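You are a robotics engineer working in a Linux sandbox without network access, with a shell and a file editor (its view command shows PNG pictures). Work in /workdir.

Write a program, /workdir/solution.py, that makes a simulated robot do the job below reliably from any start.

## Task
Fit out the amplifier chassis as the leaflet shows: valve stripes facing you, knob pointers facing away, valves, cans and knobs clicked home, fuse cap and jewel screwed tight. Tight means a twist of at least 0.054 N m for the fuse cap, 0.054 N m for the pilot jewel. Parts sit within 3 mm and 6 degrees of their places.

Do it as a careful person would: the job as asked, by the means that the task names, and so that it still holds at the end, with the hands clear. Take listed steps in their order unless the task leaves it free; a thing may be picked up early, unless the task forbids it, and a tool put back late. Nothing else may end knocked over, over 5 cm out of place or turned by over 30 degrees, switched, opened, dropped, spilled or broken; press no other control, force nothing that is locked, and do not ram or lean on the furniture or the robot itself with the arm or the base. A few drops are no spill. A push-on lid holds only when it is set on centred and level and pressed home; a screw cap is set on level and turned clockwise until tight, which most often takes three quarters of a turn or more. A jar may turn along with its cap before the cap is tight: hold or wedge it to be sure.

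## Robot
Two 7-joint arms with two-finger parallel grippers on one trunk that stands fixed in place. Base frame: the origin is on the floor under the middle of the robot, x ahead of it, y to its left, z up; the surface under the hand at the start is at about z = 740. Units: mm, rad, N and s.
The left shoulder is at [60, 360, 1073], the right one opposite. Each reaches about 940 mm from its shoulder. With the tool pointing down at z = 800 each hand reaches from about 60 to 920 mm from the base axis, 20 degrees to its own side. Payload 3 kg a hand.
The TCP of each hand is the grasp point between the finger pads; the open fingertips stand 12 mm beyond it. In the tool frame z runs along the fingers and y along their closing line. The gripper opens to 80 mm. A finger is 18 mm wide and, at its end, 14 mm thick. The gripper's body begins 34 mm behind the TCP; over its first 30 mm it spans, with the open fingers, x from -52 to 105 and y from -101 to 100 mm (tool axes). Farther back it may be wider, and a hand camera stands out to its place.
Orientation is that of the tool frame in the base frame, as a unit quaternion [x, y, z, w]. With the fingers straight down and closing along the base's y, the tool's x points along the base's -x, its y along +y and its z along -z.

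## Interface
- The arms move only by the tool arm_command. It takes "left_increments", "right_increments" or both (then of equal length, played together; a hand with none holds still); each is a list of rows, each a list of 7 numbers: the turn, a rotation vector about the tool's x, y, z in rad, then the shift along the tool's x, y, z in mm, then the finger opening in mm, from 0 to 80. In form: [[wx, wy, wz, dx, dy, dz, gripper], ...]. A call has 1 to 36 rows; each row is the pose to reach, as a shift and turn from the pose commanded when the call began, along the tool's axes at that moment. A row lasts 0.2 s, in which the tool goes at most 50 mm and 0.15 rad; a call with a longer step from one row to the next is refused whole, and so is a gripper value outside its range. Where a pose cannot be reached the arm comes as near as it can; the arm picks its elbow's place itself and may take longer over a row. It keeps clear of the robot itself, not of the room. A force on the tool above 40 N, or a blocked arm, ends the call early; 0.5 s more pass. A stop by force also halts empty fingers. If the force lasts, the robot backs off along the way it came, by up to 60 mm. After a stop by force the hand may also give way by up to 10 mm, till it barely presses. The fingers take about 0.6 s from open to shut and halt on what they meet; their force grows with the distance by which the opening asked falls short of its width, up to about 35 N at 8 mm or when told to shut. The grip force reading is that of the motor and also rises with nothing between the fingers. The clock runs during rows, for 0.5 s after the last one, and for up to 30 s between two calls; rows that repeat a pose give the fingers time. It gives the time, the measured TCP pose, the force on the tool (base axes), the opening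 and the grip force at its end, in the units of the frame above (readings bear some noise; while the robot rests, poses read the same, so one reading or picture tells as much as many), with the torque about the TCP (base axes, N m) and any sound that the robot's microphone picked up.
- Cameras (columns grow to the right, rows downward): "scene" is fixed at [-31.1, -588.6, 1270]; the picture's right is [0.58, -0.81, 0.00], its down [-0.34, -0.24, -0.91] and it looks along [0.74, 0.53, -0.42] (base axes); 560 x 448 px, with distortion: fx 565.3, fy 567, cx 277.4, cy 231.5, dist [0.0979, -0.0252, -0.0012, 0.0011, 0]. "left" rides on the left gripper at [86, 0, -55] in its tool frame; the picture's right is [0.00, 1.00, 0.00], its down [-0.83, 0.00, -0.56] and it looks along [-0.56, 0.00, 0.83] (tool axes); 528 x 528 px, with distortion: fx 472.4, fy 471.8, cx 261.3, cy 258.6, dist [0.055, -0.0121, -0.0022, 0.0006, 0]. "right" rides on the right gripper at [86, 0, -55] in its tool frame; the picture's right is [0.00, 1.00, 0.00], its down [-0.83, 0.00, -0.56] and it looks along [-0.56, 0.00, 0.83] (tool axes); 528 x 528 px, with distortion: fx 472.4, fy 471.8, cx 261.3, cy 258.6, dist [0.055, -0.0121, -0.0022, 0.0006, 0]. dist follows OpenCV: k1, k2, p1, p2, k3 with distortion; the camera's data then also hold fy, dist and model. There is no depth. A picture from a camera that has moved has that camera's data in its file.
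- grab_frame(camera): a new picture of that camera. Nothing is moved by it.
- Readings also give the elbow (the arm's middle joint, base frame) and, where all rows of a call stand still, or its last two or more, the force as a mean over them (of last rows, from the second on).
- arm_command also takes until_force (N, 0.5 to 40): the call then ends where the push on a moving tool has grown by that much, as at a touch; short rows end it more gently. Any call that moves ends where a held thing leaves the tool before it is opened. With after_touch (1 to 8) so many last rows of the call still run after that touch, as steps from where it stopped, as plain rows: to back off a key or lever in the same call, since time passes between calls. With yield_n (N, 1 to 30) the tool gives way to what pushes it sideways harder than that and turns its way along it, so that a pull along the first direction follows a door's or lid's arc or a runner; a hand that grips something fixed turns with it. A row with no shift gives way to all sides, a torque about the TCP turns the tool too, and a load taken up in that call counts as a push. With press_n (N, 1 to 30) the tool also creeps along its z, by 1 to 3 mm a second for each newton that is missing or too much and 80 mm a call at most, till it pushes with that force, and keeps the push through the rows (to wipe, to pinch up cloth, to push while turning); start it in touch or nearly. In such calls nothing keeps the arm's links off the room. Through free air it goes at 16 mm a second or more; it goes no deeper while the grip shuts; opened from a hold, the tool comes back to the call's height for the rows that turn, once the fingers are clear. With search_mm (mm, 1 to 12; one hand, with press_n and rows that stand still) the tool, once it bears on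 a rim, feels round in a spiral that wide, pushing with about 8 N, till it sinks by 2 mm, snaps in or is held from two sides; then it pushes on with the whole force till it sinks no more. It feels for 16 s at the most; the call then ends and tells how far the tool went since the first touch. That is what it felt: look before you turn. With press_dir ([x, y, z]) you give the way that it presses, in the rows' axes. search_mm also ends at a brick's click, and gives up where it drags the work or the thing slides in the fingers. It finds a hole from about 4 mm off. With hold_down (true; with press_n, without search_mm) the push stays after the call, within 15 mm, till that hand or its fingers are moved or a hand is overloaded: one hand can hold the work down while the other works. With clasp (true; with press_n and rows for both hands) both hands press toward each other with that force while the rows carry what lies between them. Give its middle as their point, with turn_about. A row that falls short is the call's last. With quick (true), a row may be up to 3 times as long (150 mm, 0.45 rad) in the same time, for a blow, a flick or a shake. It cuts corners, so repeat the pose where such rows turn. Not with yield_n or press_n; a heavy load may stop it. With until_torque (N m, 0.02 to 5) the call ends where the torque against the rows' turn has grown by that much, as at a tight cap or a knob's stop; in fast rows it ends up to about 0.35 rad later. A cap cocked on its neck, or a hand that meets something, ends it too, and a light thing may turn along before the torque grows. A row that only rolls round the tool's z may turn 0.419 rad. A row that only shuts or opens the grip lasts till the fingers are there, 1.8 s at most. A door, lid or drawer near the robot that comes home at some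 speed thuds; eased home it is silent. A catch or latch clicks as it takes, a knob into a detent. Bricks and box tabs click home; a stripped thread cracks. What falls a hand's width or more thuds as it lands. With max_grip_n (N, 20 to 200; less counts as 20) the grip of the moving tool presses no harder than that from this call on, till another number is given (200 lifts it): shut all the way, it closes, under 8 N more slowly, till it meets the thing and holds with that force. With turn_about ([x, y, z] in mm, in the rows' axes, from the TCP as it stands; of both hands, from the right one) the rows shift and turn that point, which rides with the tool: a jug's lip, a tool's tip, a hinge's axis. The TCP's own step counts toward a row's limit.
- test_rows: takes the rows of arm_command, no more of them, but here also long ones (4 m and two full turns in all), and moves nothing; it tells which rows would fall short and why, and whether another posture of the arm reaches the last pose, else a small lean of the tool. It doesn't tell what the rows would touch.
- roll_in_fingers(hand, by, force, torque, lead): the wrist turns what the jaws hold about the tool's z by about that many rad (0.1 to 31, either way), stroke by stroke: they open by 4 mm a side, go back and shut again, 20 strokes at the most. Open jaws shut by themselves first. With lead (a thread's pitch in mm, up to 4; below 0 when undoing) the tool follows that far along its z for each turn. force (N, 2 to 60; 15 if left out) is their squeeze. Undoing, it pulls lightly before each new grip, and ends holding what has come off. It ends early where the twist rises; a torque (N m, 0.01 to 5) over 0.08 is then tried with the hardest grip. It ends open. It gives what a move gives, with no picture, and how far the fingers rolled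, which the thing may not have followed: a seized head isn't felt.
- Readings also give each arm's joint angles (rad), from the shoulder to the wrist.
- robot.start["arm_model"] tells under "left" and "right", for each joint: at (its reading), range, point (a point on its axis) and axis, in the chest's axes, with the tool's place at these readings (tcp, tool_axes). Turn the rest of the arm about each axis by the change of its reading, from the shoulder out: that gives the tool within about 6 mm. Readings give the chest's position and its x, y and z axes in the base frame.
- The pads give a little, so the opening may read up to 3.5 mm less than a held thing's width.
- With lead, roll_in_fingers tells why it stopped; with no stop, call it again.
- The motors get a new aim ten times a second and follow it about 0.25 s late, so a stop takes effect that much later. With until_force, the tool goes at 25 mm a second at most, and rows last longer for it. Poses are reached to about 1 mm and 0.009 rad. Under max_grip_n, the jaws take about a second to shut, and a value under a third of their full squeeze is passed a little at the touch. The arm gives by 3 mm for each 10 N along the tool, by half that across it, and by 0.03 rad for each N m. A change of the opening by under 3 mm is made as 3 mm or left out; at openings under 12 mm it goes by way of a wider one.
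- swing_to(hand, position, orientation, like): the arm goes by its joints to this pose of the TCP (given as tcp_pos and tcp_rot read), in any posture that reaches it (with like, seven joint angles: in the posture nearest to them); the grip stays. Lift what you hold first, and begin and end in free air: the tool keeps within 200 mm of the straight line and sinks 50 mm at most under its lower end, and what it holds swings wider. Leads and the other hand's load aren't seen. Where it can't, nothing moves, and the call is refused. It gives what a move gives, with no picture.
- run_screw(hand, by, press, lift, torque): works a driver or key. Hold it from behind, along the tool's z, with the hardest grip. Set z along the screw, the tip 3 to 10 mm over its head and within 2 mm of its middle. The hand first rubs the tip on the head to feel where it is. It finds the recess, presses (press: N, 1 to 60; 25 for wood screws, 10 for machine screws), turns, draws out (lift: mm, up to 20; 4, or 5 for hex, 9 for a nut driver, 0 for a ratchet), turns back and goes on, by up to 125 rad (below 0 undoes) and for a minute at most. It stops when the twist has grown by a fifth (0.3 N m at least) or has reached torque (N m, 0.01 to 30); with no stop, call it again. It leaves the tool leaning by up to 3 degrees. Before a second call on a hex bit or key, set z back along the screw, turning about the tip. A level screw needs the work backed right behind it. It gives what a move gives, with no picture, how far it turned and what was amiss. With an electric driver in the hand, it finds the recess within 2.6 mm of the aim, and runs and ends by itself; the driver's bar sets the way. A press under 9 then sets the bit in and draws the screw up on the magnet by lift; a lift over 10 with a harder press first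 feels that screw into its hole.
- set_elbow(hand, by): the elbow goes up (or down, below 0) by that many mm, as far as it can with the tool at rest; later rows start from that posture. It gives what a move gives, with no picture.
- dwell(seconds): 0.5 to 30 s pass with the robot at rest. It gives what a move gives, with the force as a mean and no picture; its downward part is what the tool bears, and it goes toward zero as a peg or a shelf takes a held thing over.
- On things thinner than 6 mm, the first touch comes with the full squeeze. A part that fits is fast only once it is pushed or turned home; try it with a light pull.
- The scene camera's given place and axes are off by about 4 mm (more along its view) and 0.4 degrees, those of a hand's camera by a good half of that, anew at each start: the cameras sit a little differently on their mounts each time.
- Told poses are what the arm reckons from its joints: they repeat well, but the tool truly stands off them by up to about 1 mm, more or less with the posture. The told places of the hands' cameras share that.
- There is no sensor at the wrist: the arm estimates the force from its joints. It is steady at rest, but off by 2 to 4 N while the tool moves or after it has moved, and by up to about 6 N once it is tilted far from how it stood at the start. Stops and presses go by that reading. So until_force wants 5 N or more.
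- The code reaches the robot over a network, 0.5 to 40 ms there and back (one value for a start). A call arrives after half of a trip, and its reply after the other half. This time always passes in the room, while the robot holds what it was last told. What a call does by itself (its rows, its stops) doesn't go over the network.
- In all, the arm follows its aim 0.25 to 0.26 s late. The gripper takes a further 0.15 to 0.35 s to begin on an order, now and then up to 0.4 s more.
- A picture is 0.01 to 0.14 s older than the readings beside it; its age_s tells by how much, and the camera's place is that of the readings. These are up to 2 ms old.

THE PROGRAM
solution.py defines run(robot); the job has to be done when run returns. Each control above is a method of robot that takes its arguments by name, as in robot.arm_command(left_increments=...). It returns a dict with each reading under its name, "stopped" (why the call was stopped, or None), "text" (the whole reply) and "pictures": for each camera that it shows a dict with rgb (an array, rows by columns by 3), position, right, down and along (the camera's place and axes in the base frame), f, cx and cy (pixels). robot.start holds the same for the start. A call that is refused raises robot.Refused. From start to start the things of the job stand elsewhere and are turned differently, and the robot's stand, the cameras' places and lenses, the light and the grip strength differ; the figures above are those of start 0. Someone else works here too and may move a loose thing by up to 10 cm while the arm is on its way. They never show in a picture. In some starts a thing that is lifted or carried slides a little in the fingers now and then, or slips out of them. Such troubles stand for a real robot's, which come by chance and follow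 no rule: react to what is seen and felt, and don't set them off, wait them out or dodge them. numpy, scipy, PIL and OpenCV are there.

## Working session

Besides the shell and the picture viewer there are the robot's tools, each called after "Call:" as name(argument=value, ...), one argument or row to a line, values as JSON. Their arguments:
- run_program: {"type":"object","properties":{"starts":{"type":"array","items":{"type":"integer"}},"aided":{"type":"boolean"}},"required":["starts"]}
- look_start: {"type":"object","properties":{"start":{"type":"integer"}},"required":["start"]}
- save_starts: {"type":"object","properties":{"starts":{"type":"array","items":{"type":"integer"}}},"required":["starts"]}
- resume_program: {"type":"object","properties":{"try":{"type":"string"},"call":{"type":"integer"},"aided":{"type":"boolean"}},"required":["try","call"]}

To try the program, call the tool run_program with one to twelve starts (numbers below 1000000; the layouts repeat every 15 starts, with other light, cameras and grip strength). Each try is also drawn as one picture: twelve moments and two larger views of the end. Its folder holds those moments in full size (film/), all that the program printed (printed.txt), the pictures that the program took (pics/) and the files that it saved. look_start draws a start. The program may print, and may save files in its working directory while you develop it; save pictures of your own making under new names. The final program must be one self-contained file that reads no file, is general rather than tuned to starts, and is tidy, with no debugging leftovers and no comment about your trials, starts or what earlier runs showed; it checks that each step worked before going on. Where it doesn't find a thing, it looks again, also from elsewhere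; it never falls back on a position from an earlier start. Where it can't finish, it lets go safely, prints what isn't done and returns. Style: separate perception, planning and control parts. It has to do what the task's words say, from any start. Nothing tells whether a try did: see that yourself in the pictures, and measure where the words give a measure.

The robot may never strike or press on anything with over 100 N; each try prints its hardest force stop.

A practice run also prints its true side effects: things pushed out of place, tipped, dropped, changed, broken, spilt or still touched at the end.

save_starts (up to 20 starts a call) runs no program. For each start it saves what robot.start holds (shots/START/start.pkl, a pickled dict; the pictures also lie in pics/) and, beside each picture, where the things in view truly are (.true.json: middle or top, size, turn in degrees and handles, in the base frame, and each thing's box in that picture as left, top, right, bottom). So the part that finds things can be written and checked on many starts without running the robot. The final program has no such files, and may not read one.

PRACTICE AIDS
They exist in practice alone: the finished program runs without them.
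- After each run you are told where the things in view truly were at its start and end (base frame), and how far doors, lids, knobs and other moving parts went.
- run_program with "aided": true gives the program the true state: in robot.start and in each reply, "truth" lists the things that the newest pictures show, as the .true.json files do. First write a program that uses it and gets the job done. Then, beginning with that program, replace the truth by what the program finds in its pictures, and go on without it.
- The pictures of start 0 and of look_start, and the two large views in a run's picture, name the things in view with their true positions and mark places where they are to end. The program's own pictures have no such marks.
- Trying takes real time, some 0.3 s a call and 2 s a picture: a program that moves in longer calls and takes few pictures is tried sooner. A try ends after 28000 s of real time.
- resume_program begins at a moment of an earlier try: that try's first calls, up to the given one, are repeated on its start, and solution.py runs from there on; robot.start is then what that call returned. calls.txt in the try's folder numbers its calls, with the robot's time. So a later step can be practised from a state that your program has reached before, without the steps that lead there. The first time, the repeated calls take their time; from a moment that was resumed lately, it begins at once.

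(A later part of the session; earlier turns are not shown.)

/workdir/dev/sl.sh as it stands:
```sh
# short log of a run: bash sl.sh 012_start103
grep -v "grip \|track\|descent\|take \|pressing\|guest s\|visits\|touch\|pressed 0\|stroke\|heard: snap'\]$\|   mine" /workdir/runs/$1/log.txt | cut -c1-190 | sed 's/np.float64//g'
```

```bash
cd /workdir/dev; cat mock.py | cut -c1-240
```

```text
"""Kinematic mock: python3 mock.py LAYOUT SEED [slip probability] ; log in tmp/mock_L_S.txt"""
import sys,types,time,pickle,traceback,builtins
import numpy as np
import lib; from lib import *; from rec import records
KN={k.name:k for k in KINDS}
st,seed=int(sys.argv[1]),int(sys.argv[2]); SLIP=float(sys.argv[3]) if len(sys.argv)>3 else 0.0
rng=np.random.default_rng(seed); logf=open(f'/workdir/tmp/mock_{st}_{seed}.txt','w')
np.set_printoptions(precision=1,suppress=True,linewidth=200)
class Refused(Exception): pass
class Thing:
    def __init__(s,kind,pose): s.kind,s.pose,s.by,s.seat,s.turned=kind,pose,{},None,0.0
    middle=property(lambda s:apply(s.pose,s.kind.middle))
    def solids(s): return [b.at(s.pose) for b in s.kind.body]
class Robot:
    Refused=Refused
    def __init__(s):
        s.start=records(f'/workdir/runs/008_start{st}')[0][2]; s.C=pickle.load(open(f'/workdir/tmp/set{st}.pkl','rb'))['left']['C']
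        s.things=[Thing(KN[n],p@turn(Z,rng.uniform(0,360))) for n,p,*_ in pickle.load(open(f'/workdir/tmp/det{st}.pkl','rb'))]
        s.clutter=pickle.load(open(f'/workdir/tmp/clut{st}.pkl','rb')); s.clock=0; s.n=0; s.pics=0; s.events=[]; s.arm={}; s.cpu=time.process_time(); s.cputot=0
        for side in ('left','right'):
            a=Arm(s,side); a.reckon_from(s.C); s.arm[side]=types.SimpleNamespace(chain=a.chain,pose=a.pose,joints=a.joints,opening=80.0,side=side,twist=0.0,force=0.0)
    def tick(s): c=time.process_time()-s.cpu; s.clock+=min(c,30); s.cputot+=c
    def note(s,*a): s.events.append(a[0]); log('   !!',*a)
    def held(s,a): return next((t for t in s.things if a.side in t.by),None)
    def reply(s,stopped=None,text=''):
        r=dict(stopped=stopped,text=text,clock=s.clock,pictures={}); s.n+=1
        for side,a in s.arm.items():
            T=s.C@a.pose; r.update({side+'_tcp_pos':origin(T),side+'_tcp_rot':Rotation.from_matrix(T[:3,:3]).as_quat(),side+'_joint angles':a.joints,side+'_opening':a.opening,side+'_force':[0,0,a.force],side+'_wrist_torque':[0,0,a.twist]})
        s.cpu=time.process_time(); return r
    def grab_frame(s,camera):
        s.tick(); s.pics+=1; p=dict(s.start['pictures'][camera]); p['rgb']=np.full((528,528,3),100,np.uint8); r=s.reply(); r['pictures']={camera:p}; return r
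    def set_elbow(s,hand,by):
        s.tick(); a=s.arm[hand]; ch=a.chain; j=a.joints[None].copy(); z0=ch.forward(j)[1][0,3,2]; free=np.ones((1,7),bool); n=0
        for n in range(80):
            t,p,ax=ch.forward(j); J=np.concatenate([np.cross(ax[0],origin(t[0])-p[0])/300,ax[0]],1); null=np.linalg.svd(J.T)[2][-1]
            c=[j+sg*0.06*null for sg in (1,-1)]; c=[q+ch.step(q,a.pose[None],free)[0] for q in c]; z=[ch.forward(q)[1][0,3,2] for q in c]; k=int(np.argmax(z))
            if z[k]<p[0,3,2]+0.3 or z[k]>z0+by+3 or (c[k]<ch.range[0]+0.03).any() or (c[k]>ch.range[1]-0.03).any(): break
            j=c[k]
        a.joints=j[0]; s.clock+=0.7+0.05*n; s.elbows=getattr(s,'elbows',0)+1
        return s.reply()
    def roll_in_fingers(s,hand,by,force,torque,lead):
        s.tick(); a=s.arm[hand]; t=min(s.things,key=lambda u:length(u.middle-origin(a.pose))); s.clock+=8
        if t.turned>=720: return s.reply('the twist at the wrist rose')
        t.turned+=20; s.rest(t); return s.reply()
    def seat_at(s,t):
        for seat in SEATS:
            if seat.kind is t.kind and length((origin(t.pose)-origin(seat.pose))[:2])<6 and axis(t.pose)[2]>0.98 and origin(t.pose)[2]-origin(seat.pose)[2]<seat.entry+2: return seat
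    def sink(s,t):
        "how far the held thing is below where it would touch"
        seat=s.seat_at(t)
        if seat:
            h=origin(t.pose)[2]-origin(seat.pose)[2]
            if t.seat: return -h
            ok=length((origin(t.pose)-origin(seat.pose))[:2])<seat.play*1.3
            return ({CLICKED:7,DROPPED:0,SCREWED:3-min(t.turned,720)/240}[seat.fastening] if ok else seat.entry)-h
        P=t.kind.lowest_line(t.pose); return (ground_level(P)-P[:,2]).max()
    def place(s,a,pose):
        t=s.held(a)
        if t is not None and len(t.by)==1:
            new=pose@t.by[a.side]
            if s.seat_at(t): t.turned+=-wrap(heading(new)-heading(t.pose))
            t.pose=new
        a.pose=pose
    def bump(s,a):
        o=s.arm['left' if a.side=='right' else 'right']; t=s.held(a)
        solids=FIXTURES+s.clutter.footprints+[b for u in s.things if u is not t for b in u.solids()]+hand_solids(o.pose,o.opening)+link_solids(o.chain,o.joints)
        c=clearance(a.pose[None],hand_points(a.opening),solids,1)[0]
        if c<-1.5: s.why=[(i-len(solids),q.bounds.mean(0)) for i,q in enumerate(solids) if clearance(a.pose[None],hand_points(a.opening),[q],1)[0]<-1.5]
        if t is not None and not s.seat_at(t) and len(t.by)==1 and origin(t.pose)[2]>30 and origin(a.pose)[2]>60:
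            c=min(c,clearance(t.pose[None],t.kind.points,solids[:-14],1)[0])
        return c
    def jaws(s,a,o):
        t=s.held(a)
        if t is not None:
            if o>t.kind.width:
                del t.by[a.side]; a.opening=o; a.twist=0
                if not t.by: s.rest(t)
            return
        if o<a.opening-1:
            for t in s.things:
                g=inverse(a.pose)@t.pose; sp=apply(g,np.linspace(0,1,60)[:,None]*Z*t.kind.length)
                d=np.hypot(np.maximum(abs(sp[:,0])-9,0),np.maximum(abs(sp[:,2]-3)-9,0)); i=d.argmin()
                if d[i]<1 and abs(sp[i,1])<a.opening/2 and o<t.kind.width:
                    station=held_at(g); off=abs(apply(g,station)[1])
                    if off>4: s.note('offcentre grasp',t.kind.name,off)
                    if not t.by and not s.seat_at(t):
                        g=frame_along(axis(g)*[1,0,1],g[:3,0],apply(g,station)*[1,0,1])@shift(*-station)
                        ab=shift(z=3); g=ab@turn(Y,rng.normal(0,1.5))@inverse(ab)@g
                    t.by[a.side]=g; a.opening=t.kind.width-1; return
        a.opening=o
    def rest(s,t):
        seat=s.seat_at(t)
        if seat:
            if seat.fastening==DROPPED or (seat.fastening==SCREWED and t.turned>=720): t.seat=seat
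            if t.seat: t.pose=seat.pose@turn(Z,heading(inverse(seat.pose)@t.pose))
            return
        if s.sink(t)<-6: s.note('drop',t.kind.name,s.sink(t))
        ring=[h for h in holder_poses(t.kind) if length(origin(h)-origin(t.pose))<8]
        if axis(t.pose)[2]<-0.88 and t.kind.family=='small': t.pose=frame_along(-Z,t.pose[:3,0],origin(t.pose))
        elif axis(t.pose)[2]>(0.88 if t.kind.family=='small' else 0.96) and (ring or t.kind.family in('small','can')):
            t.pose=frame_along(Z,t.pose[:3,0],origin(ring[0]) if ring else origin(t.pose))
            if ring: return
        else:
            ax=unit(axis(t.pose)*[1,1,0]+1e-3*X); t.pose=frame_along(ax,t.pose[:3,0],t.middle)@shift(*-t.kind.middle)
        t.pose=set_on_ground(t.kind,t.pose)
    def arm_command(s,until_force=None,press_n=None,press_dir=None,search_mm=None,max_grip_n=None,**kw):
        s.tick(); (k,rows),=kw.items(); a=s.arm[k.split('_')[0]]; rows=np.array(rows,float)
        assert 1<=len(rows)<=36 and np.isfinite(rows).all()
        poses=a.pose@frame(rotation(rows[:,:3]),rows[:,3:6]); d,ang=gap(np.r_[[a.pose],poses[:-1]],poses)
        if d.max()>50 or np.radians(ang.max())>0.15 or rows[:,6].max()>80: s.note('refused',d.max(),ang.max()); raise Refused('step')
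        s.clock+=0.5+(np.maximum(d/25,0.2).sum() if until_force else 0.2*len(rows)); text=''; stopped=None; a.force=0
        if abs(rows[0,6]-a.opening)>2 and d.max()<0.1: s.clock+=0.7
        s.jaws(a,rows[0,6]); t=s.held(a)
        if t is not None and d.sum()>50 and len(t.by)==1 and not s.seat_at(t) and rng.random()<SLIP:
            if rng.random()<0.3:
                del t.by[a.side]; t.pose=t.pose@turn(X,rng.normal(0,40)); s.note('SLIP OUT',t.kind.name,t.middle); s.rest(t); a.opening=0; return s.reply('left the hand')
            ab=shift(z=3); t.by[a.side]=shift(rng.normal(0,2),0,rng.uniform(0,5))@ab@turn(Y,rng.normal(0,6))@inverse(ab)@t.by[a.side]; s.note('slide',t.kind.name)
        dragged=None
        if t is None and a.opening<1: dragged=min(s.things,key=lambda u:min(b.distance(apply(a.pose,Z*12)[None])[0] for b in u.solids()))
        if dragged is not None and min(b.distance(apply(a.pose,Z*12)[None])[0] for b in dragged.solids())>30: dragged=None
        worst=9
        for pose in poses:
            j=a.chain.follow(blend(a.pose,pose,np.array([0,0.5,1])),a.joints)
            if j is None: s.note('out of reach',a.side,np.round(a.joints,2).tolist()); break
            j=j[-1:]
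            before=a.pose; a.joints=j[0]; s.place(a,pose)
            if dragged is not None:
                if press_n:
                    ab=frame_along(Z,axis(dragged.pose),dragged.middle)[:3,:3]; m=(origin(pose)-origin(before))@ab*[0.9,0.5,0]
                    dragged.pose=set_on_ground(dragged.kind,shift(*ab@m)@dragged.pose)
                elif until_force and min(b.distance(apply(a.pose,Z*12)[None])[0] for b in dragged.solids())<0.5: stopped='touch'; break
                continue
            if t is not None and len(t.by)==1 and origin(pose)[2]<origin(before)[2]-0.01 and s.sink(t)>0 and not press_n and not t.turned>1:
                if not until_force and s.sink(t)>2: s.note('ram',t.kind.name,s.sink(t))
                if until_force: s.place(a,shift(z=s.sink(t))@a.pose); stopped='touch'; break
            worst=min(worst,s.bump(a))
        if worst<-1.5: s.note('collision',a.side,'%.1f'%worst,origin(a.pose),getattr(s,'why',0)); s.why=0
        if t is not None and s.seat_at(t):
            seat=s.seat_at(t)
            if press_n and press_n>20 and seat.fastening==CLICKED and not t.seat and abs(wrap(heading(t.pose)-heading(seat.pose)))<(5 if t.kind.family=='valve' else 999):
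                s.place(a,shift(z=origin(seat.pose)[2]-origin(t.pose)[2])@a.pose); t.seat=seat; text='heard: snap'
            if seat.fastening==SCREWED: a.twist=0.2*(t.turned>725)
        elif t is not None: t.seat=None; t.turned=0
        return s.reply(stopped,text)
R=Robot()
def log(*a,**k): builtins.print('[%d %.0f]'%(R.n,R.clock),*a,file=logf,flush=True)
def nearest(kind,pose): return min((t for t in R.things if t.kind is kind),key=lambda t:length(t.middle-apply(pose,kind.middle)))
def seen(t,like,mm=0.25,deg=0.3):
    if t.kind is FUSE and axis(t.pose)@axis(like)<-0.5: t.pose=upended(FUSE,t.pose); t.by={k:upended(FUSE,g) for k,g in t.by.items()}
    c=shift(*t.kind.middle); p=t.pose@c@nudge(np.r_[rng.normal(0,mm,3),rng.normal(0,deg,3)*(not stands(t.pose))])@inverse(c)
    return frame_along(axis(p),like[:3,0],origin(p))
def m_fit(kind,tool,grip,views):
    t=nearest(kind,tool@grip)
    if length(t.middle-apply(tool@grip,kind.middle))>30: return grip,0.05
    return inverse(tool)@seen(t,tool@grip),0.5
def m_track(kind,pose,view,others=()):
    t=nearest(kind,pose)
    return (seen(t,pose),0.5) if length(t.middle-apply(pose,kind.middle))<6 else (pose,0.05)
def marker(real,kinds):
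    def f(pose,view):
        _,_,ex=real(pose,view); t=min((t for t in R.things if t.kind in kinds),key=lambda t:length(origin(t.pose)-origin(pose)))
        az=heading(inverse(pose)@t.pose)
        return (az+rng.normal(0,0.5),0.8,ex) if ex[int(round(az))%360] else (None,0.0,ex)
    return f
def m_find(colours,counts,expected,thorough):
    out=[]
    for t in R.things:
        if not t.by and not t.seat and any(c.view.shows((t.middle+Z*t.kind.width/3)[None])[0] for c in colours) or thorough and not t.by and not t.seat:
            out.append(Sighting(t.kind,seen(t,turn(Z,77)@turn(Y,13)),1,1,1))
    return out
class MColours:
    def __init__(s,v): s.view=v
    def explain(s,x): pass
def m_clutter(self,c,p): self.footprints=R.clutter.footprints
def GRIP(grip):
    g=inverse(grip); a=-axis(g); pitch=angle_between(a,Z)
    return 's%.0f p%.0f r%.0f'%(apply(g,Z*3)[2],pitch*np.sign(-g[2,0]+1e-6),np.degrees(np.arctan2(-g[0,1],g[1,1]))%360-180)
Clutter.update=m_clutter
vars(lib).update(print=log,fit_in_hand=m_fit,track=m_track,find_stripe=marker(find_stripe,MARKED[:3]),find_pointer=marker(find_pointer,[KNOB]),find_parts=m_find,Colours=MColours,
  colour_score=lambda k,p,c:(np.array([0.3]),0),find_chassis=lambda v,a:R.C,calibrate=lambda v,c:(CAMERA,np.eye(4)),measure_mat_tone=lambda v:np.zeros(3),
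  GRIP=GRIP,TRUTH=lambda *a:0,SHOW=lambda *a:0,GIVE_UP=lambda j,s:R.note('GAVE UP',s),OVERTIME=lambda:R.clock>3500,SKIP=lambda s:False)
import os
if os.environ.get('KEEP'):
    keep=min(R.things,key=lambda t:length(t.middle[:2]-eval(os.environ['KEEP']))); open_seat=[q for q in SEATS if q.kind is keep.kind][-1]; done=[q for q in SEATS if q is not open_seat]
    done=done[:SEATS.index(open_seat)]
    R.things=[keep]+[Thing(q.kind,q.pose) for q in done]
    for t,q in zip(R.things[1:],done): t.seat=q
    _i=Scene.__init__
    def init(self): _i(self); self.fitted={q:Part(q.kind,q.pose) for q in done}
    Scene.__init__=init; lib.SKIP=lambda q:q is not open_seat
exec(os.environ.get('EXEC',''))
try: run(R)
except Exception: log(traceback.format_exc()); print(traceback.format_exc()[-900:])
from collections import Counter
good=sum(t.seat is not None and (t.kind not in MARKED or abs(wrap(heading(t.pose)-heading(t.seat.pose)))<5) for t in R.things)
print(st,seed,'seated %d/%d'%(good,len(R.things)),'sim %.0f cpu %.0f calls %d pics %d'%(R.clock,R.cputot,R.n,R.pics),'elbows',R.elbows,'MB',__import__('resource').getrusage(0).ru_maxrss//1024,dict(Counter(R.events)),flush=True)
```

Call:
run_program(
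  starts=[122,123,124,125,126,127,128,129,130,131],
  aided=true,
)

```text
start 122: the program ran to its end; ended at 1780 s after 906 calls; force stops 1, the hardest at 40 N; side effects: none; picture: runs/017_start122/film.png
truly, at the start (base frame, mm): amplifier chassis middle [598.0, 75.0, 811.0], turned -90.0 degrees; mains fuse middle [631.0, -170.0, 768.0], turned -90.0 degrees; power valve middle [464.0, 99.0, 768.0], turned -32.0 degrees; power valve middle [603.0, 395.0, 768.0], turned 163.0 degrees; power valve middle [709.0, 364.0, 768.0], turned -81.0 degrees; power valve middle [707.0, 292.0, 768.0], turned -112.0 degrees; preamp valve middle [438.0, 301.0, 768.0], turned -11.0 degrees; preamp valve middle [783.0, 335.0, 768.0], turned -6.0 degrees; rectifier valve middle [458.0, 415.0, 768.0], turned 20.0 degrees; screening can middle [749.0, -178.0, 772.0], turned 38.0 degrees; screening can middle [583.0, -321.0, 768.0], turned -64.0 degrees; pointer knob middle [409.0, -46.0, 751.0], turned -95.0 degrees; pointer knob middle [510.0, -207.0, 761.0], turned -146.0 degrees; pointer knob middle [550.0, -264.0, 761.0], turned -169.0 degrees; pointer knob middle [491.0, -272.0, 761.0], turned -159.0 degrees; fuse cap middle [652.0, -316.0, 752.0], turned 179.0 degrees
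truly, at the end (base frame, mm): amplifier chassis middle [598.0, 75.0, 811.0], turned -90.0 degrees; power valve middle [662.0, 47.0, 858.0], turned -90.0 degrees; power valve middle [662.0, 103.0, 858.0], turned -90.0 degrees; power valve middle [662.0, 159.0, 858.0], turned -90.0 degrees; power valve middle [663.0, -9.0, 858.0], turned -90.0 degrees; preamp valve middle [591.0, 135.0, 845.0], turned -90.0 degrees; rectifier valve middle [591.0, 19.0, 850.0], turned -90.0 degrees; screening can middle [590.0, 215.0, 847.0], turned -160.0 degrees; screening can middle [590.0, 135.0, 847.0], turned -157.0 degrees; pointer knob middle [528.0, 56.0, 815.0], turned -88.0 degrees; pointer knob middle [528.0, 172.0, 815.0], turned -90.0 degrees; pointer knob middle [528.0, 230.0, 815.0], turned -91.0 degrees; pointer knob middle [528.0, 114.0, 815.0], turned -91.0 degrees; fuse cap middle [590.0, -75.0, 828.0], turned -158.0 degrees; pilot jewel middle [528.0, -75.0, 818.0], turned -23.0 degrees; mailer left front ear middle [466.0, -550.0, 741.0], turned to -0.0 degrees (shut 90.0, open 0.0)
truly, parts that move: mailer left front ear turns from 90 (shut) to 0 (open) degrees: -0 at the start, -0 to -0 on the way, -0 at the end

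start 123: the program ran to its end; ended at 1730 s after 921 calls; force stops 0; side effects: none; picture: runs/017_start123/film.png
truly, at the start (base frame, mm): amplifier chassis middle [548.0, 125.0, 811.0], turned -90.0 degrees; mains fuse middle [581.0, -120.0, 768.0], turned -90.0 degrees; power valve middle [552.0, 474.0, 768.0], turned -175.0 degrees; power valve middle [405.0, 305.0, 768.0], turned 28.0 degrees; power valve middle [677.0, 453.0, 768.0], turned 41.0 degrees; power valve middle [664.0, 380.0, 807.0], turned -96.0 degrees; preamp valve middle [435.0, 492.0, 768.0], turned -55.0 degrees; preamp valve middle [750.0, 404.0, 767.0], turned -96.0 degrees; rectifier valve middle [650.0, 524.0, 756.0], turned 89.0 degrees; screening can middle [754.0, -143.0, 772.0], turned 109.0 degrees; screening can middle [382.0, -133.0, 772.0], turned 5.0 degrees; pointer knob middle [665.0, -241.0, 761.0], turned -15.0 degrees; pointer knob middle [422.0, -240.0, 761.0], turned -31.0 degrees; pointer knob middle [359.0, 96.0, 751.0], turned 78.0 degrees; pointer knob middle [519.0, -161.0, 761.0], turned 147.0 degrees; fuse cap middle [559.0, -238.0, 764.0], turned -156.0 degrees
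truly, at the end (base frame, mm): amplifier chassis middle [548.0, 125.0, 811.0], turned -90.0 degrees; screening can middle [540.0, 185.0, 847.0], turned -165.0 degrees; screening can middle [540.0, 265.0, 847.0], turned -100.0 degrees; pointer knob middle [478.0, 280.0, 815.0], turned -90.0 degrees; pointer knob middle [478.0, 222.0, 815.0], turned -90.0 degrees; pointer knob middle [478.0, 106.0, 815.0], turned -86.0 degrees; pointer knob middle [478.0, 164.0, 815.0], turned -86.0 degrees; mailer left front ear middle [416.0, -500.0, 741.0], turned to -0.0 degrees (shut 90.0, open 0.0); mailer left outer wall middle [513.0, -495.0, 741.0], turned to 0.0 degrees (shut 90.0, open 0.0)
truly, parts that move: mailer left front ear turns from 90 (shut) to 0 (open) degrees: -0 at the start, -0 to -0 on the way, -0 at the end; mailer left outer wall turns from 90 (shut) to 0 (open) degrees: 0 at the start, 0 to 0 on the way, 0 at the end

start 124: the program ran to its end; ended at 1600 s after 847 calls; force stops 1, the hardest at 40 N; side effects: none; picture: runs/017_start124/film.png
truly, at the start (base frame, mm): amplifier chassis middle [610.0, 36.0, 811.0], turned -92.0 degrees; mains fuse middle [634.0, -210.0, 768.0], turned -92.0 degrees; power valve middle [744.0, 352.0, 768.0], turned -46.0 degrees; power valve middle [404.0, 310.0, 756.0], turned -140.0 degrees; power valve middle [529.0, 539.0, 756.0], turned 80.0 degrees; power valve middle [789.0, 300.0, 768.0], turned 139.0 degrees; preamp valve middle [430.0, 219.0, 762.0], turned 79.0 degrees; preamp valve middle [663.0, 289.0, 793.0], turned -80.0 degrees; rectifier valve middle [441.0, 252.0, 766.0], turned 112.0 degrees; screening can middle [746.0, -233.0, 772.0], turned 116.0 degrees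; screening can middle [708.0, -391.0, 761.0], turned -105.0 degrees; pointer knob middle [441.0, -299.0, 761.0], turned -18.0 degrees; pointer knob middle [649.0, -383.0, 751.0], turned -7.0 degrees; pointer knob middle [569.0, -311.0, 761.0], turned 151.0 degrees; pointer knob middle [462.0, -201.0, 761.0], turned 90.0 degrees; fuse cap middle [472.0, -69.0, 764.0], turned 78.0 degrees
truly, at the end (base frame, mm): amplifier chassis middle [611.0, 36.0, 811.0], turned -92.0 degrees; power valve middle [678.0, 118.0, 858.0], turned -92.0 degrees; power valve middle [676.0, 62.0, 858.0], turned -92.0 degrees; power valve middle [672.0, -50.0, 858.0], turned -92.0 degrees; power valve middle [674.0, 6.0, 858.0], turned -92.0 degrees; preamp valve middle [608.0, 176.0, 845.0], turned -92.0 degrees; preamp valve middle [605.0, 96.0, 844.0], turned -92.0 degrees; rectifier valve middle [601.0, -20.0, 850.0], turned -92.0 degrees; screening can middle [608.0, 176.0, 847.0], turned -157.0 degrees; screening can middle [605.0, 96.0, 847.0], turned -41.0 degrees; pointer knob middle [542.0, 78.0, 815.0], turned -89.0 degrees; pointer knob middle [540.0, 20.0, 815.0], turned -92.0 degrees; pointer knob middle [546.0, 194.0, 815.0], turned -92.0 degrees; pointer knob middle [544.0, 136.0, 815.0], turned -92.0 degrees; fuse cap middle [597.0, -113.0, 828.0], turned 11.0 degrees; pilot jewel middle [535.0, -111.0, 818.0], turned 96.0 degrees

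start 125: the program ran to its end; ended at 2278 s after 1097 calls; force stops 1, the hardest at 40 N; side effects: none; picture: runs/017_start125/film.png
truly, at the start (base frame, mm): amplifier chassis middle [548.0, 125.0, 811.0], turned -90.0 degrees; mains fuse middle [581.0, -120.0, 768.0], turned -90.0 degrees; power valve middle [402.0, 450.0, 768.0], turned -36.0 degrees; power valve middle [625.0, 489.0, 768.0], turned 179.0 degrees; power valve middle [536.0, 568.0, 756.0], turned -10.0 degrees; power valve middle [744.0, 406.0, 768.0], turned 64.0 degrees; preamp valve middle [471.0, 501.0, 767.0], turned -177.0 degrees; preamp valve middle [592.0, 380.0, 793.0], turned -78.0 degrees; rectifier valve middle [401.0, 336.0, 768.0], turned 123.0 degrees; screening can middle [751.0, -150.0, 772.0], turned 136.0 degrees; screening can middle [410.0, -52.0, 772.0], turned -132.0 degrees; pointer knob middle [410.0, -270.0, 749.0], turned -126.0 degrees; pointer knob middle [510.0, -159.0, 761.0], turned -107.0 degrees; pointer knob middle [726.0, -228.0, 761.0], turned 4.0 degrees; pointer knob middle [362.0, -193.0, 749.0], turned -107.0 degrees; fuse cap middle [521.0, -237.0, 764.0], turned 66.0 degrees
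truly, at the end (base frame, mm): amplifier chassis middle [549.0, 125.0, 811.0], turned -90.0 degrees; power valve middle [613.0, 41.0, 858.0], turned -90.0 degrees; power valve middle [613.0, 153.0, 858.0], turned -90.0 degrees; power valve middle [613.0, 97.0, 858.0], turned -90.0 degrees; power valve middle [613.0, 209.0, 858.0], turned -90.0 degrees; rectifier valve middle [541.0, 69.0, 850.0], turned -90.0 degrees; screening can middle [540.0, 265.0, 847.0], turned 150.0 degrees; screening can middle [541.0, 185.0, 847.0], turned -35.0 degrees; pointer knob middle [479.0, 106.0, 815.0], turned -90.0 degrees; pointer knob middle [478.0, 280.0, 815.0], turned -91.0 degrees; pointer knob middle [479.0, 164.0, 815.0], turned -90.0 degrees; pointer knob middle [479.0, 222.0, 815.0], turned -89.0 degrees; fuse cap middle [541.0, -25.0, 828.0], turned 120.0 degrees; pilot jewel middle [479.0, -25.0, 818.0], turned 100.0 degrees; mailer left front ear middle [416.0, -500.0, 741.0], turned to -0.0 degrees (shut 90.0, open 0.0); mailer left outer wall middle [513.0, -495.0, 741.0], turned to 0.0 degrees (shut 90.0, open 0.0)
truly, parts that move: mailer left front ear turns from 90 (shut) to 0 (open) degrees: -0 at the start, -0 to -0 on the way, -0 at the end; mailer left outer wall turns from 90 (shut) to 0 (open) degrees: 0 at the start, 0 to 0 on the way, 0 at the end

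start 126: the program ran to its end; ended at 1922 s after 1014 calls; force stops 1, the hardest at 40 N; side effects: none; picture: runs/017_start126/film.png
truly, at the start (base frame, mm): amplifier chassis middle [548.0, 25.0, 811.0], turned -90.0 degrees; mains fuse middle [581.0, -220.0, 768.0], turned -90.0 degrees; power valve middle [534.0, 239.0, 768.0], turned -92.0 degrees; power valve middle [396.0, 194.0, 768.0], turned -1.0 degrees; power valve middle [559.0, 454.0, 756.0], turned -85.0 degrees; power valve middle [664.0, 280.0, 807.0], turned -96.0 degrees; preamp valve middle [369.0, 49.0, 764.0], turned 136.0 degrees; preamp valve middle [717.0, 274.0, 768.0], turned -154.0 degrees; rectifier valve middle [652.0, 398.0, 768.0], turned 172.0 degrees; screening can middle [697.0, -219.0, 772.0], turned -3.0 degrees; screening can middle [492.0, -384.0, 765.0], turned -63.0 degrees; pointer knob middle [430.0, -272.0, 761.0], turned -92.0 degrees; pointer knob middle [418.0, -324.0, 761.0], turned 98.0 degrees; pointer knob middle [591.0, -313.0, 761.0], turned 122.0 degrees; pointer knob middle [365.0, -2.0, 754.0], turned 162.0 degrees; fuse cap middle [393.0, -150.0, 764.0], turned -156.0 degrees
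truly, at the end (base frame, mm): amplifier chassis middle [548.0, 25.0, 811.0], turned -90.0 degrees; power valve middle [613.0, -59.0, 858.0], turned -90.0 degrees; rectifier valve middle [541.0, -31.0, 850.0], turned -90.0 degrees; screening can middle [540.0, 85.0, 847.0], turned -46.0 degrees; pointer knob middle [478.0, 122.0, 815.0], turned -90.0 degrees; pointer knob middle [478.0, 64.0, 815.0], turned -90.0 degrees; pointer knob middle [478.0, 180.0, 815.0], turned -92.0 degrees; pointer knob middle [478.0, 6.0, 815.0], turned -90.0 degrees; fuse cap middle [540.0, -125.0, 828.0], turned 156.0 degrees; pilot jewel middle [478.0, -125.0, 818.0], turned -42.0 degrees; plectrum tin middle [428.0, -430.0, 748.0], turned -84.0 degrees; mailer left front ear middle [416.0, -600.0, 741.0], turned to -0.0 degrees (shut 90.0, open 0.0); mailer left inner wall middle [513.0, -526.0, 741.0], turned to 0.0 degrees (shut 90.0, open 0.0)
truly, parts that move: mailer left front ear turns from 90 (shut) to 0 (open) degrees: -0 at the start, -0 to -0 on the way, -0 at the end; mailer left inner wall turns from 90 (shut) to 0 (open) degrees: 0 at the start, 0 to 0 on the way, 0 at the end

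start 127: the program ran to its end; ended at 1987 s after 1062 calls; force stops 0; side effects: none; picture: runs/017_start127/film.png
truly, at the start (base frame, mm): amplifier chassis middle [598.0, 75.0, 811.0], turned -90.0 degrees; mains fuse middle [631.0, -170.0, 768.0], turned -90.0 degrees; power valve middle [449.0, 260.0, 768.0], turned -57.0 degrees; power valve middle [706.0, 401.0, 768.0], turned 137.0 degrees; power valve middle [751.0, 329.0, 768.0], turned 153.0 degrees; preamp valve middle [599.0, 521.0, 756.0], turned -114.0 degrees; preamp valve middle [677.0, 301.0, 768.0], turned 73.0 degrees; rectifier valve middle [532.0, 350.0, 768.0], turned 173.0 degrees; screening can middle [794.0, -200.0, 772.0], turned 35.0 degrees; screening can middle [555.0, -183.0, 772.0], turned -39.0 degrees; pointer knob middle [620.0, -257.0, 761.0], turned -88.0 degrees; pointer knob middle [733.0, -318.0, 754.0], turned -133.0 degrees; pointer knob middle [675.0, -225.0, 761.0], turned -65.0 degrees; fuse cap middle [548.0, -288.0, 764.0], turned 11.0 degrees; pilot jewel middle [443.0, -283.0, 762.0], turned 51.0 degrees; amplifier board middle [693.0, 75.0, 754.0], turned -90.0 degrees
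truly, at the end (base frame, mm): amplifier chassis middle [598.0, 75.0, 811.0], turned -90.0 degrees; power valve middle [663.0, -9.0, 858.0], turned -90.0 degrees; power valve middle [663.0, 47.0, 858.0], turned -90.0 degrees; power valve middle [662.0, 159.0, 858.0], turned -90.0 degrees; power valve middle [663.0, 103.0, 858.0], turned -90.0 degrees; rectifier valve middle [591.0, 19.0, 850.0], turned -90.0 degrees; screening can middle [590.0, 215.0, 847.0], turned -159.0 degrees; screening can middle [590.0, 135.0, 847.0], turned -165.0 degrees; pointer knob middle [528.0, 114.0, 815.0], turned -88.0 degrees; pointer knob middle [528.0, 56.0, 815.0], turned -90.0 degrees; pointer knob middle [528.0, 230.0, 815.0], turned -90.0 degrees; pointer knob middle [528.0, 172.0, 815.0], turned -88.0 degrees; fuse cap middle [590.0, -75.0, 828.0], turned 10.0 degrees; pilot jewel middle [528.0, -75.0, 818.0], turned 18.0 degrees; mailer left front ear middle [466.0, -550.0, 741.0], turned to -0.0 degrees (shut 90.0, open 0.0); plectrum tin middle [478.0, -380.0, 748.0], turned -84.0 degrees
truly, parts that move: mailer left front ear turns from 90 (shut) to 0 (open) degrees: -0 at the start, -0 to -0 on the way, -0 at the end

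start 128: the program ran to its end; ended at 2136 s after 1214 calls; force stops 0; side effects: none; picture: runs/017_start128/film.png
truly, at the start (base frame, mm): amplifier chassis middle [648.0, 75.0, 811.0], turned -90.0 degrees; mains fuse middle [681.0, -170.0, 768.0], turned -90.0 degrees; power valve middle [587.0, 444.0, 768.0], turned -6.0 degrees; power valve middle [493.0, 291.0, 768.0], turned 83.0 degrees; power valve middle [660.0, 418.0, 768.0], turned -14.0 degrees; power valve middle [755.0, 363.0, 768.0], turned -86.0 degrees; preamp valve middle [541.0, 494.0, 756.0], turned 61.0 degrees; preamp valve middle [692.0, 330.0, 793.0], turned -78.0 degrees; rectifier valve middle [497.0, 143.0, 768.0], turned -92.0 degrees; screening can middle [823.0, -196.0, 772.0], turned -156.0 degrees; screening can middle [650.0, -312.0, 772.0], turned 138.0 degrees; pointer knob middle [467.0, -163.0, 751.0], turned -91.0 degrees; pointer knob middle [512.0, -286.0, 761.0], turned -40.0 degrees; pointer knob middle [618.0, -232.0, 761.0], turned -122.0 degrees; pointer knob middle [706.0, -325.0, 751.0], turned -97.0 degrees; fuse cap middle [551.0, -183.0, 764.0], turned -134.0 degrees
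truly, at the end (base frame, mm): amplifier chassis middle [648.0, 75.0, 811.0], turned -90.0 degrees; power valve middle [712.0, 104.0, 858.0], turned -90.0 degrees; power valve middle [712.0, 159.0, 858.0], turned -90.0 degrees; power valve middle [712.0, 47.0, 858.0], turned -90.0 degrees; power valve middle [712.0, -9.0, 858.0], turned -90.0 degrees; rectifier valve middle [640.0, 20.0, 850.0], turned -90.0 degrees; screening can middle [640.0, 135.0, 847.0], turned -150.0 degrees; screening can middle [640.0, 215.0, 847.0], turned 22.0 degrees; pointer knob middle [578.0, 115.0, 815.0], turned -90.0 degrees; pointer knob middle [578.0, 173.0, 815.0], turned -89.0 degrees; pointer knob middle [578.0, 231.0, 815.0], turned -88.0 degrees; pointer knob middle [578.0, 57.0, 815.0], turned -88.0 degrees; fuse cap middle [640.0, -75.0, 828.0], turned 74.0 degrees; pilot jewel middle [578.0, -74.0, 818.0], turned 36.0 degrees

start 129: the program ran to its end; ended at 1907 s after 1008 calls; force stops 0; side effects: pb blue lead b was pushed out of place; pb blue lead was pushed out of place; picture: runs/017_start129/film.png
truly, at the start (base frame, mm): amplifier chassis middle [548.0, 175.0, 811.0], turned -90.0 degrees; mains fuse middle [581.0, -70.0, 768.0], turned -90.0 degrees; power valve middle [406.0, 251.0, 768.0], turned -32.0 degrees; power valve middle [391.0, 380.0, 768.0], turned -105.0 degrees; power valve middle [605.0, 593.0, 756.0], turned 64.0 degrees; power valve middle [714.0, 429.0, 768.0], turned -137.0 degrees; preamp valve middle [704.0, 581.0, 756.0], turned -75.0 degrees; preamp valve middle [633.0, 413.0, 767.0], turned 4.0 degrees; rectifier valve middle [515.0, 463.0, 768.0], turned -91.0 degrees; screening can middle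 [724.0, -116.0, 772.0], turned -67.0 degrees; screening can middle [405.0, -6.0, 772.0], turned 107.0 degrees; pointer knob middle [365.0, -142.0, 754.0], turned -16.0 degrees; pointer knob middle [364.0, 74.0, 749.0], turned 68.0 degrees; pointer knob middle [528.0, -191.0, 761.0], turned -51.0 degrees; pointer knob middle [610.0, -219.0, 749.0], turned 31.0 degrees; fuse cap middle [545.0, -101.0, 764.0], turned 21.0 degrees
truly, at the end (base frame, mm): amplifier chassis middle [548.0, 175.0, 811.0], turned -90.0 degrees; power valve middle [613.0, 147.0, 858.0], turned -90.0 degrees; power valve middle [613.0, 259.0, 858.0], turned -90.0 degrees; power valve middle [613.0, 203.0, 858.0], turned -90.0 degrees; power valve middle [613.0, 91.0, 858.0], turned -90.0 degrees; rectifier valve middle [541.0, 119.0, 850.0], turned -90.0 degrees; screening can middle [540.0, 235.0, 847.0], turned 14.0 degrees; screening can middle [540.0, 315.0, 847.0], turned -155.0 degrees; pointer knob middle [478.0, 214.0, 815.0], turned -91.0 degrees; pointer knob middle [478.0, 156.0, 815.0], turned -89.0 degrees; pointer knob middle [478.0, 330.0, 815.0], turned -94.0 degrees; pointer knob middle [478.0, 272.0, 815.0], turned -90.0 degrees; fuse cap middle [540.0, 25.0, 828.0], turned -59.0 degrees; pilot jewel middle [478.0, 25.0, 818.0], turned -173.0 degrees; mailer left front ear middle [416.0, -450.0, 741.0], turned to -0.0 degrees (shut 90.0, open 0.0); mailer front wall middle [415.0, -585.0, 741.0], turned to 0.0 degrees (shut 90.0, open 0.0)
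truly, parts that move: mailer left front ear turns from 90 (shut) to 0 (open) degrees: -0 at the start, -0 to -0 on the way, -0 at the end; mailer front wall turns from 90 (shut) to 0 (open) degrees: 0 at the start, 0 to 0 on the way, 0 at the end

start 130: the program ran to its end; ended at 2563 s after 1307 calls; force stops 2, the hardest at 47 N; side effects: none; picture: runs/017_start130/film.png
truly, at the start (base frame, mm): amplifier chassis middle [549.0, 138.0, 811.0], turned -91.0 degrees; mains fuse middle [580.0, -107.0, 768.0], turned -91.0 degrees; power valve middle [708.0, 444.0, 768.0], turned 2.0 degrees; power valve middle [394.0, 349.0, 768.0], turned 92.0 degrees; power valve middle [520.0, 357.0, 768.0], turned -82.0 degrees; power valve middle [743.0, 389.0, 768.0], turned 163.0 degrees; preamp valve middle [492.0, 439.0, 768.0], turned 76.0 degrees; preamp valve middle [596.0, 393.0, 793.0], turned -79.0 degrees; rectifier valve middle [421.0, 613.0, 756.0], turned -106.0 degrees; screening can middle [685.0, -132.0, 772.0], turned -162.0 degrees; screening can middle [412.0, -238.0, 772.0], turned -94.0 degrees; pointer knob middle [515.0, -161.0, 761.0], turned -105.0 degrees; pointer knob middle [389.0, 136.0, 761.0], turned 110.0 degrees; pointer knob middle [414.0, 186.0, 761.0], turned 10.0 degrees; pointer knob middle [403.0, 4.0, 761.0], turned 97.0 degrees; fuse cap middle [466.0, -161.0, 764.0], turned 83.0 degrees
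truly, at the end (base frame, mm): amplifier chassis middle [550.0, 138.0, 811.0], turned -91.0 degrees; power valve middle [614.0, 166.0, 858.0], turned -91.0 degrees; power valve middle [615.0, 222.0, 858.0], turned -91.0 degrees; power valve middle [613.0, 53.0, 858.0], turned -91.0 degrees; power valve middle [613.0, 110.0, 858.0], turned -91.0 degrees; rectifier valve middle [541.0, 82.0, 850.0], turned -91.0 degrees; screening can middle [542.0, 198.0, 847.0], turned 144.0 degrees; screening can middle [543.0, 278.0, 847.0], turned -160.0 degrees; pointer knob middle [515.0, -161.0, 761.0], turned -105.0 degrees; pointer knob middle [389.0, 136.0, 761.0], turned 110.0 degrees; pointer knob middle [414.0, 186.0, 761.0], turned 10.0 degrees; pointer knob middle [403.0, 4.0, 761.0], turned 97.0 degrees; fuse cap middle [540.0, -12.0, 828.0], turned -130.0 degrees; pilot jewel middle [478.0, -11.0, 818.0], turned 170.0 degrees; mailer left front ear middle [416.0, -500.0, 741.0], turned to -0.0 degrees (shut 90.0, open 0.0); mailer left outer wall middle [513.0, -495.0, 741.0], turned to 0.0 degrees (shut 90.0, open 0.0)
truly, parts that move: mailer left front ear turns from 90 (shut) to 0 (open) degrees: -0 at the start, -0 to -0 on the way, -0 at the end; mailer left outer wall turns from 90 (shut) to 0 (open) degrees: 0 at the start, 0 to 0 on the way, 0 at the end
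GAVE UP fuse cap at (-10, -150)

start 131: the program ran to its end; ended at 929 s after 504 calls; force stops 0; side effects: none; picture: runs/017_start131/film.png
truly, at the start (base frame, mm): amplifier chassis middle [648.0, 75.0, 811.0], turned -90.0 degrees; mains fuse middle [681.0, -170.0, 768.0], turned -90.0 degrees; power valve middle [479.0, 78.0, 768.0], turned 117.0 degrees; power valve middle [493.0, 384.0, 768.0], turned -172.0 degrees; power valve middle [731.0, 478.0, 756.0], turned 81.0 degrees; power valve middle [795.0, 360.0, 768.0], turned -177.0 degrees; preamp valve middle [509.0, 149.0, 768.0], turned 114.0 degrees; preamp valve middle [695.0, 364.0, 768.0], turned -114.0 degrees; rectifier valve middle [520.0, 243.0, 768.0], turned -7.0 degrees; screening can middle [758.0, -164.0, 772.0], turned -160.0 degrees; screening can middle [582.0, -303.0, 772.0], turned -141.0 degrees; pointer knob middle [799.0, -320.0, 751.0], turned 4.0 degrees; pointer knob middle [483.0, 13.0, 761.0], turned 99.0 degrees; pointer knob middle [501.0, -144.0, 761.0], turned 76.0 degrees; pointer knob middle [457.0, -279.0, 751.0], turned -10.0 degrees; fuse cap middle [806.0, -232.0, 764.0], turned -58.0 degrees
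truly, at the end (base frame, mm): amplifier chassis middle [648.0, 75.0, 811.0], turned -90.0 degrees; mains fuse middle [681.0, -170.0, 768.0], turned -90.0 degrees; power valve middle [713.0, 159.0, 858.0], turned -90.0 degrees; power valve middle [712.0, 103.0, 858.0], turned -90.0 degrees; power valve middle [713.0, -9.0, 858.0], turned -90.0 degrees; power valve middle [713.0, 47.0, 858.0], turned -90.0 degrees; preamp valve middle [640.0, 215.0, 844.0], turned -90.0 degrees; preamp valve middle [641.0, 135.0, 844.0], turned -90.0 degrees; rectifier valve middle [641.0, 19.0, 850.0], turned -90.0 degrees; screening can middle [758.0, -164.0, 772.0], turned -160.0 degrees; screening can middle [640.0, 215.0, 847.0], turned -160.0 degrees; pointer knob middle [799.0, -320.0, 751.0], turned 4.0 degrees; pointer knob middle [483.0, 13.0, 761.0], turned 99.0 degrees; pointer knob middle [501.0, -144.0, 761.0], turned 76.0 degrees; pointer knob middle [457.0, -279.0, 751.0], turned -10.0 degrees; fuse cap middle [806.0, -232.0, 764.0], turned -58.0 degrees
arm, part)
  File "solution.py", line 2203, in look_around
    found = [fresh for fresh in self.scene.update(views) if fresh.kind is part.kind]
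                                ~~~~~~~~~~~~~~~~~^^^^^^^
  File "solution.py", line 1315, in update
    expected = [part for part in self.loose if covered(part)]
                                               ~~~~~~~^^^^^^
  File "solution.py", line 1313, in covered
    return survey or max(view.shows(spine).mean() for view in views) > 0.9
                     ~~~^^^^^^^^^^^^^^^^^^^^^^^^^^^^^^^^^^^^^^^^^^^^
ValueError: max() iterable argument is empty
```

```bash
cd /workdir/dev; bash sl.sh 017_start131 | grep -v elbow | tail -32 | cut -c1-170; bash sl.sh 017_start130 | grep -v elbow | awk '/SEATED pilot/{f=1} f' | cut -c1-200 | head -50
```

```text
[503 929]    >> arm_command ['right hand out of reach, approached as far as the arm can: row 1 (row 1: the arm would meet the other arm; short by 37.0 mm and 0.0 rad)']
[503 929] travel short right [121. 176.] [2.09, 1.53, -1.48, 1.37, 0.62, 1.34, -2.48]
[503 929] detour right
[504 929] Traceback (most recent call last):
  File "solution.py", line 2639, in run
    try: _run(_Rec(robot))
         ~~~~^^^^^^^^^^^^^
  File "solution.py", line 2576, in run
    if not job.fit(seat):
           ~~~~~~~^^^^^^
  File "solution.py", line 2543, in fit
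    self.step(seat, routes)
    ~~~~~~~~~^^^^^^^^^^^^^^
  File "solution.py", line 2523, in step
    return self.fetch(routes)
           ~~~~~~~~~~^^^^^^^^
  File "solution.py", line 2504, in fetch
    part = self.bench.inspect(arm, part)
  File "solution.py", line 2191, in inspect
    found = self.look_around(arm, part)
  File "solution.py", line 2203, in look_around
    found = [fresh for fresh in self.scene.update(views) if fresh.kind is part.kind]
                                ~~~~~~~~~~~~~~~~~^^^^^^^
  File "solution.py", line 1315, in update
    expected = [part for part in self.loose if covered(part)]
                                               ~~~~~~~^^^^^^
  File "solution.py", line 1313, in covered
    return survey or max(view.shows(spine).mean() for view in views) > 0.9
                     ~~~^^^^^^^^^^^^^^^^^^^^^^^^^^^^^^^^^^^^^^^^^^^^
ValueError: max() iterable argument is empty

[504 929] real 2270 cpu 231 peak MB 340
[620 1271] SEATED pilot jewel at (-72, -150) agree 0.52 off [ 0.7 -0.2 -0.2] tilt 0.2 yaw 0.0
[620 1271] ===== fuse cap at (-10, -150)
[624 1280] PICK ('right', 's23 p0 r180', (34.3), 'cost 1.2 effort 0.0')
[690 1420]    >> arm_command ['stopped in row 5 (right hand): the force on the tool passed its limit at 47 N (the readings are from after the stop); the commanded pose is now the measured on
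[692 1424] fuse cap at (-10, -150): the fuse cap left the right hand
[719 1478]    >> arm_command ['right hand out of reach, approached as far as the arm can: row 7 (row 7: the arm would meet the other arm; short by 25.0 mm and 0.122 rad)']
[719 1478] travel short right [24.  7.] [0.85, 0.31, 0.49, 2.06, -0.72, 1.46, -0.69]
[719 1478] detour right
[725 1489] fuse cap at (-10, -150): the fuse cap is not where it was
[853 1718] fuse cap at (-10, -150): the fuse cap is not where it was
[981 1949] fuse cap at (-10, -150): the fuse cap is not where it was
[1051 2068] fuse cap at (-10, -150): the fuse cap is not where it was
[1123 2202] fuse cap at (-10, -150): the fuse cap is not where it was
[1185 2328]    >> arm_command ['left hand out of reach, approached as far as the arm can: row 11 (row 11: the arm would meet the other arm; short by 10.0 mm and 0.175 rad)']
[1185 2328] travel short left [18. 16.] [1.28, 1.03, 0.14, 1.3, -0.8, 1.67, -0.48]
[1185 2328] detour left
[1194 2349] fuse cap at (-10, -150): the fuse cap is not where it was
[1264 2481] fuse cap at (-10, -150): the fuse cap is not where it was
[1306 2556] GAVE UP fuse cap at (-10, -150)
[1307 2563] Not done: fuse cap at (-10, -150), pointer knob at (-72, 155), pointer knob at (-72, 97), pointer knob at (-72, 39), pointer knob at (-72, -19)
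[1307 2563] real 4994 cpu 535 peak MB 356
```

```bash
cd /workdir/dev; for s in 122 123 124 125 126 127 128 129 130 131; do echo "## $s"; grep -h "passed its limit\|hardest\|at (.*): \|could not\|DRAG\|REFUSED\|travel short\|meet:\|thud\|crack" ../runs/017_start$s/log.txt | uniq -f2 | cut -c1-160 | head -16; done
```

```text
## 122
[67 159] power valve at (62, 84): the power valve cannot be made out in the left hand
[258 551] power valve at (62, -84): the power valve cannot be made out in the left hand
[285 627] power valve at (62, -84): the power valve cannot be made out in the right hand
[348 754] rectifier valve at (-10, -56): the rectifier valve cannot be made out in the left hand
[770 1552]    >> arm_command ['stopped in row 4 (right hand): the force on the tool passed its limit at 40 N (the readings are from after the stop); the command
## 123
[440 825] travel short left [10.  9.] [1.59, 0.82, -0.27, 1.66, -0.74, 1.37, -0.5]
[448 856] screening can at (-10, 140): the screening can has been moved
[452 869] travel short left [10.  8.] [1.26, 0.8, 0.13, 1.64, -0.99, 1.51, -0.37]
[457 883] screening can at (-10, 140): the screening can has been moved
[671 1269] fuse cap at (-10, -150): the fuse cap is not where it was
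[799 1498] pointer knob at (-72, 155): the pointer knob at (-72, 155) did not sit right
## 124
[111 240] travel short right [346.  61.] [1.06, 1.16, -0.08, 0.49, 0.08, 1.49, -1.24]
[657 1288]    >> arm_command ['stopped in row 4 (right hand): the force on the tool passed its limit at 40 N (the readings are from after the stop); the command
## 125
[116 274] power valve at (62, 28): the power valve cannot be made out in the left hand
[167 406] power valve at (62, -28): the power valve cannot be made out in the left hand
[334 797] power valve at (62, -84): the power valve cannot be made out in the left hand
[424 1044] rectifier valve at (-10, -56): the rectifier valve cannot be made out in the right hand
[616 1413] screening can at (-10, 60): the screening can cannot be made out in the left hand
[643 1479] screening can at (-10, 60): the screening can cannot be made out in the right hand
[881 1896]    >> arm_command ['stopped in row 3 (right hand): the force on the tool passed its limit at 40 N (the readings are from after the stop); the command
[907 1944] pointer knob at (-72, 155): the pointer knob has slid in the fingers
[959 2029] pointer knob at (-72, 97): the pointer knob has slid in the fingers
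[1051 2172] DRAG ('left', array([-142.6, -399.5,  -30.7]), array([-177.3, -394.9,  -30.7]))
[1063 2202] travel short left [25. 25.] [1.33, 1.01, 0.03, 1.31, -0.91, 1.3, -1.08]
[1066 2215] travel short left [104.  22.] [0.81, 0.93, 0.71, 1.73, -1.49, 1.72, -0.63]
[1071 2229] travel short left [107.  21.] [0.95, 0.84, 0.53, 1.76, -1.41, 1.62, -0.61]
## 126
[175 353] DRAG ('left', array([-16.5, 217.8,  -8.9]), array([-96.5, 217.3,  -8.9]))
[603 1154] DRAG ('right', array([  90.3, -420.7,  -33.5]), array([  59. , -427.1,  -33.5]))
[756 1453]    >> arm_command ['stopped in row 4 (right hand): the force on the tool passed its limit at 40 N (the readings are from after the stop); the command
[813 1549] pointer knob at (-72, 97): the pointer knob has slid in the fingers
[906 1698] travel short right [12. 17.] [1.8, 1.09, -0.67, 1.51, -0.69, 0.62, -1.06]
[915 1724] pointer knob at (-72, -19): the pointer knob has been moved
## 127
[535 1024] DRAG ('left', array([ 76.1, 232.6,  -9.9]), array([ 99.7, 215.9,  -9.9]))
[547 1054] DRAG ('left', array([ 98.6, 224.4, -10. ]), array([118.4, 221.5, -10. ]))
[558 1085] DRAG ('left', array([113. , 218.6, -10.1]), array([125. , 229. , -10.1]))
[1002 1889] DRAG ('right', array([ 134.6, -385.3,  -30.6]), array([ 148.9, -416.6,  -30.6]))
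## 128
[449 782] travel short right [345. 146.] [0.57, 0.05, 0.34, 2.34, -0.78, 1.6, -1.69]
[451 793] travel short right [345. 146.] [0.55, 0.05, 0.35, 2.34, -0.77, 1.59, -1.7]
[453 804] travel short right [345. 146.] [0.53, 0.05, 0.38, 2.34, -0.77, 1.6, -1.7]
[454 810] meet: the right arm has no way to go
[525 937] preamp valve at (-10, 140): the preamp valve at (-10, 140) did not click
[618 1094] screening can at (-10, 140): the screening can has been moved
[1064 1876] pointer knob at (-72, 39): the pointer knob left the right hand
[1147 2025] pointer knob at (-72, -19): the pointer knob left the right hand
## 129
[157 325] travel short right [31. 37.] [1.49, 0.74, -0.3, 1.69, -0.77, 0.82, -1.61]
[158 325] travel short right [818. 164.] [1.49, 0.74, -0.3, 1.69, -0.76, 0.82, -1.61]
[341 651]    >> arm_command ['heard: thud']
[646 1215] pilot jewel at (-72, -150): the pilot jewel has been moved
[907 1715] pointer knob at (-72, 39): the pointer knob left the left hand
## 130
[220 442] DRAG ('left', array([-33.8, 213.9,  -8.1]), array([-94.8, 220.2,  -8.1]))
[226 465]    >> arm_command ['stopped in row 15 (left hand): the force on the tool passed its limit at 40 N (the readings are from after the stop); the commande
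[234 486] DRAG ('left', array([-64. , 214.5,  -8.1]), array([-95.6, 209.7,  -8.1]))
[249 541] DRAG ('left', array([-72.7, 212.3,  -8.2]), array([-104.6,  210.1,   -8.2]))
[690 1420]    >> arm_command ['stopped in row 5 (right hand): the force on the tool passed its limit at 47 N (the readings are from after the stop); the command
[692 1424] fuse cap at (-10, -150): the fuse cap left the right hand
[719 1478] travel short right [24.  7.] [0.85, 0.31, 0.49, 2.06, -0.72, 1.46, -0.69]
[725 1489] fuse cap at (-10, -150): the fuse cap is not where it was
[1185 2328] travel short left [18. 16.] [1.28, 1.03, 0.14, 1.3, -0.8, 1.67, -0.48]
[1194 2349] fuse cap at (-10, -150): the fuse cap is not where it was
## 131
[260 497] DRAG ('left', array([-132.4,  168.2,   -8.1]), array([-120.3,  186.5,   -8.1]))
[271 536] DRAG ('left', array([-124.6,  175.9,   -7.9]), array([-123.4,  187.9,   -7.9]))
[382 721] preamp valve at (-10, 140): the preamp valve at (-10, 140) did not click
[500 921] travel short right [66. 24.] [2.09, 1.53, -1.48, 1.38, 0.62, 1.34, -2.48]
[503 929] travel short right [121. 176.] [2.09, 1.53, -1.48, 1.37, 0.62, 1.34, -2.48]
```

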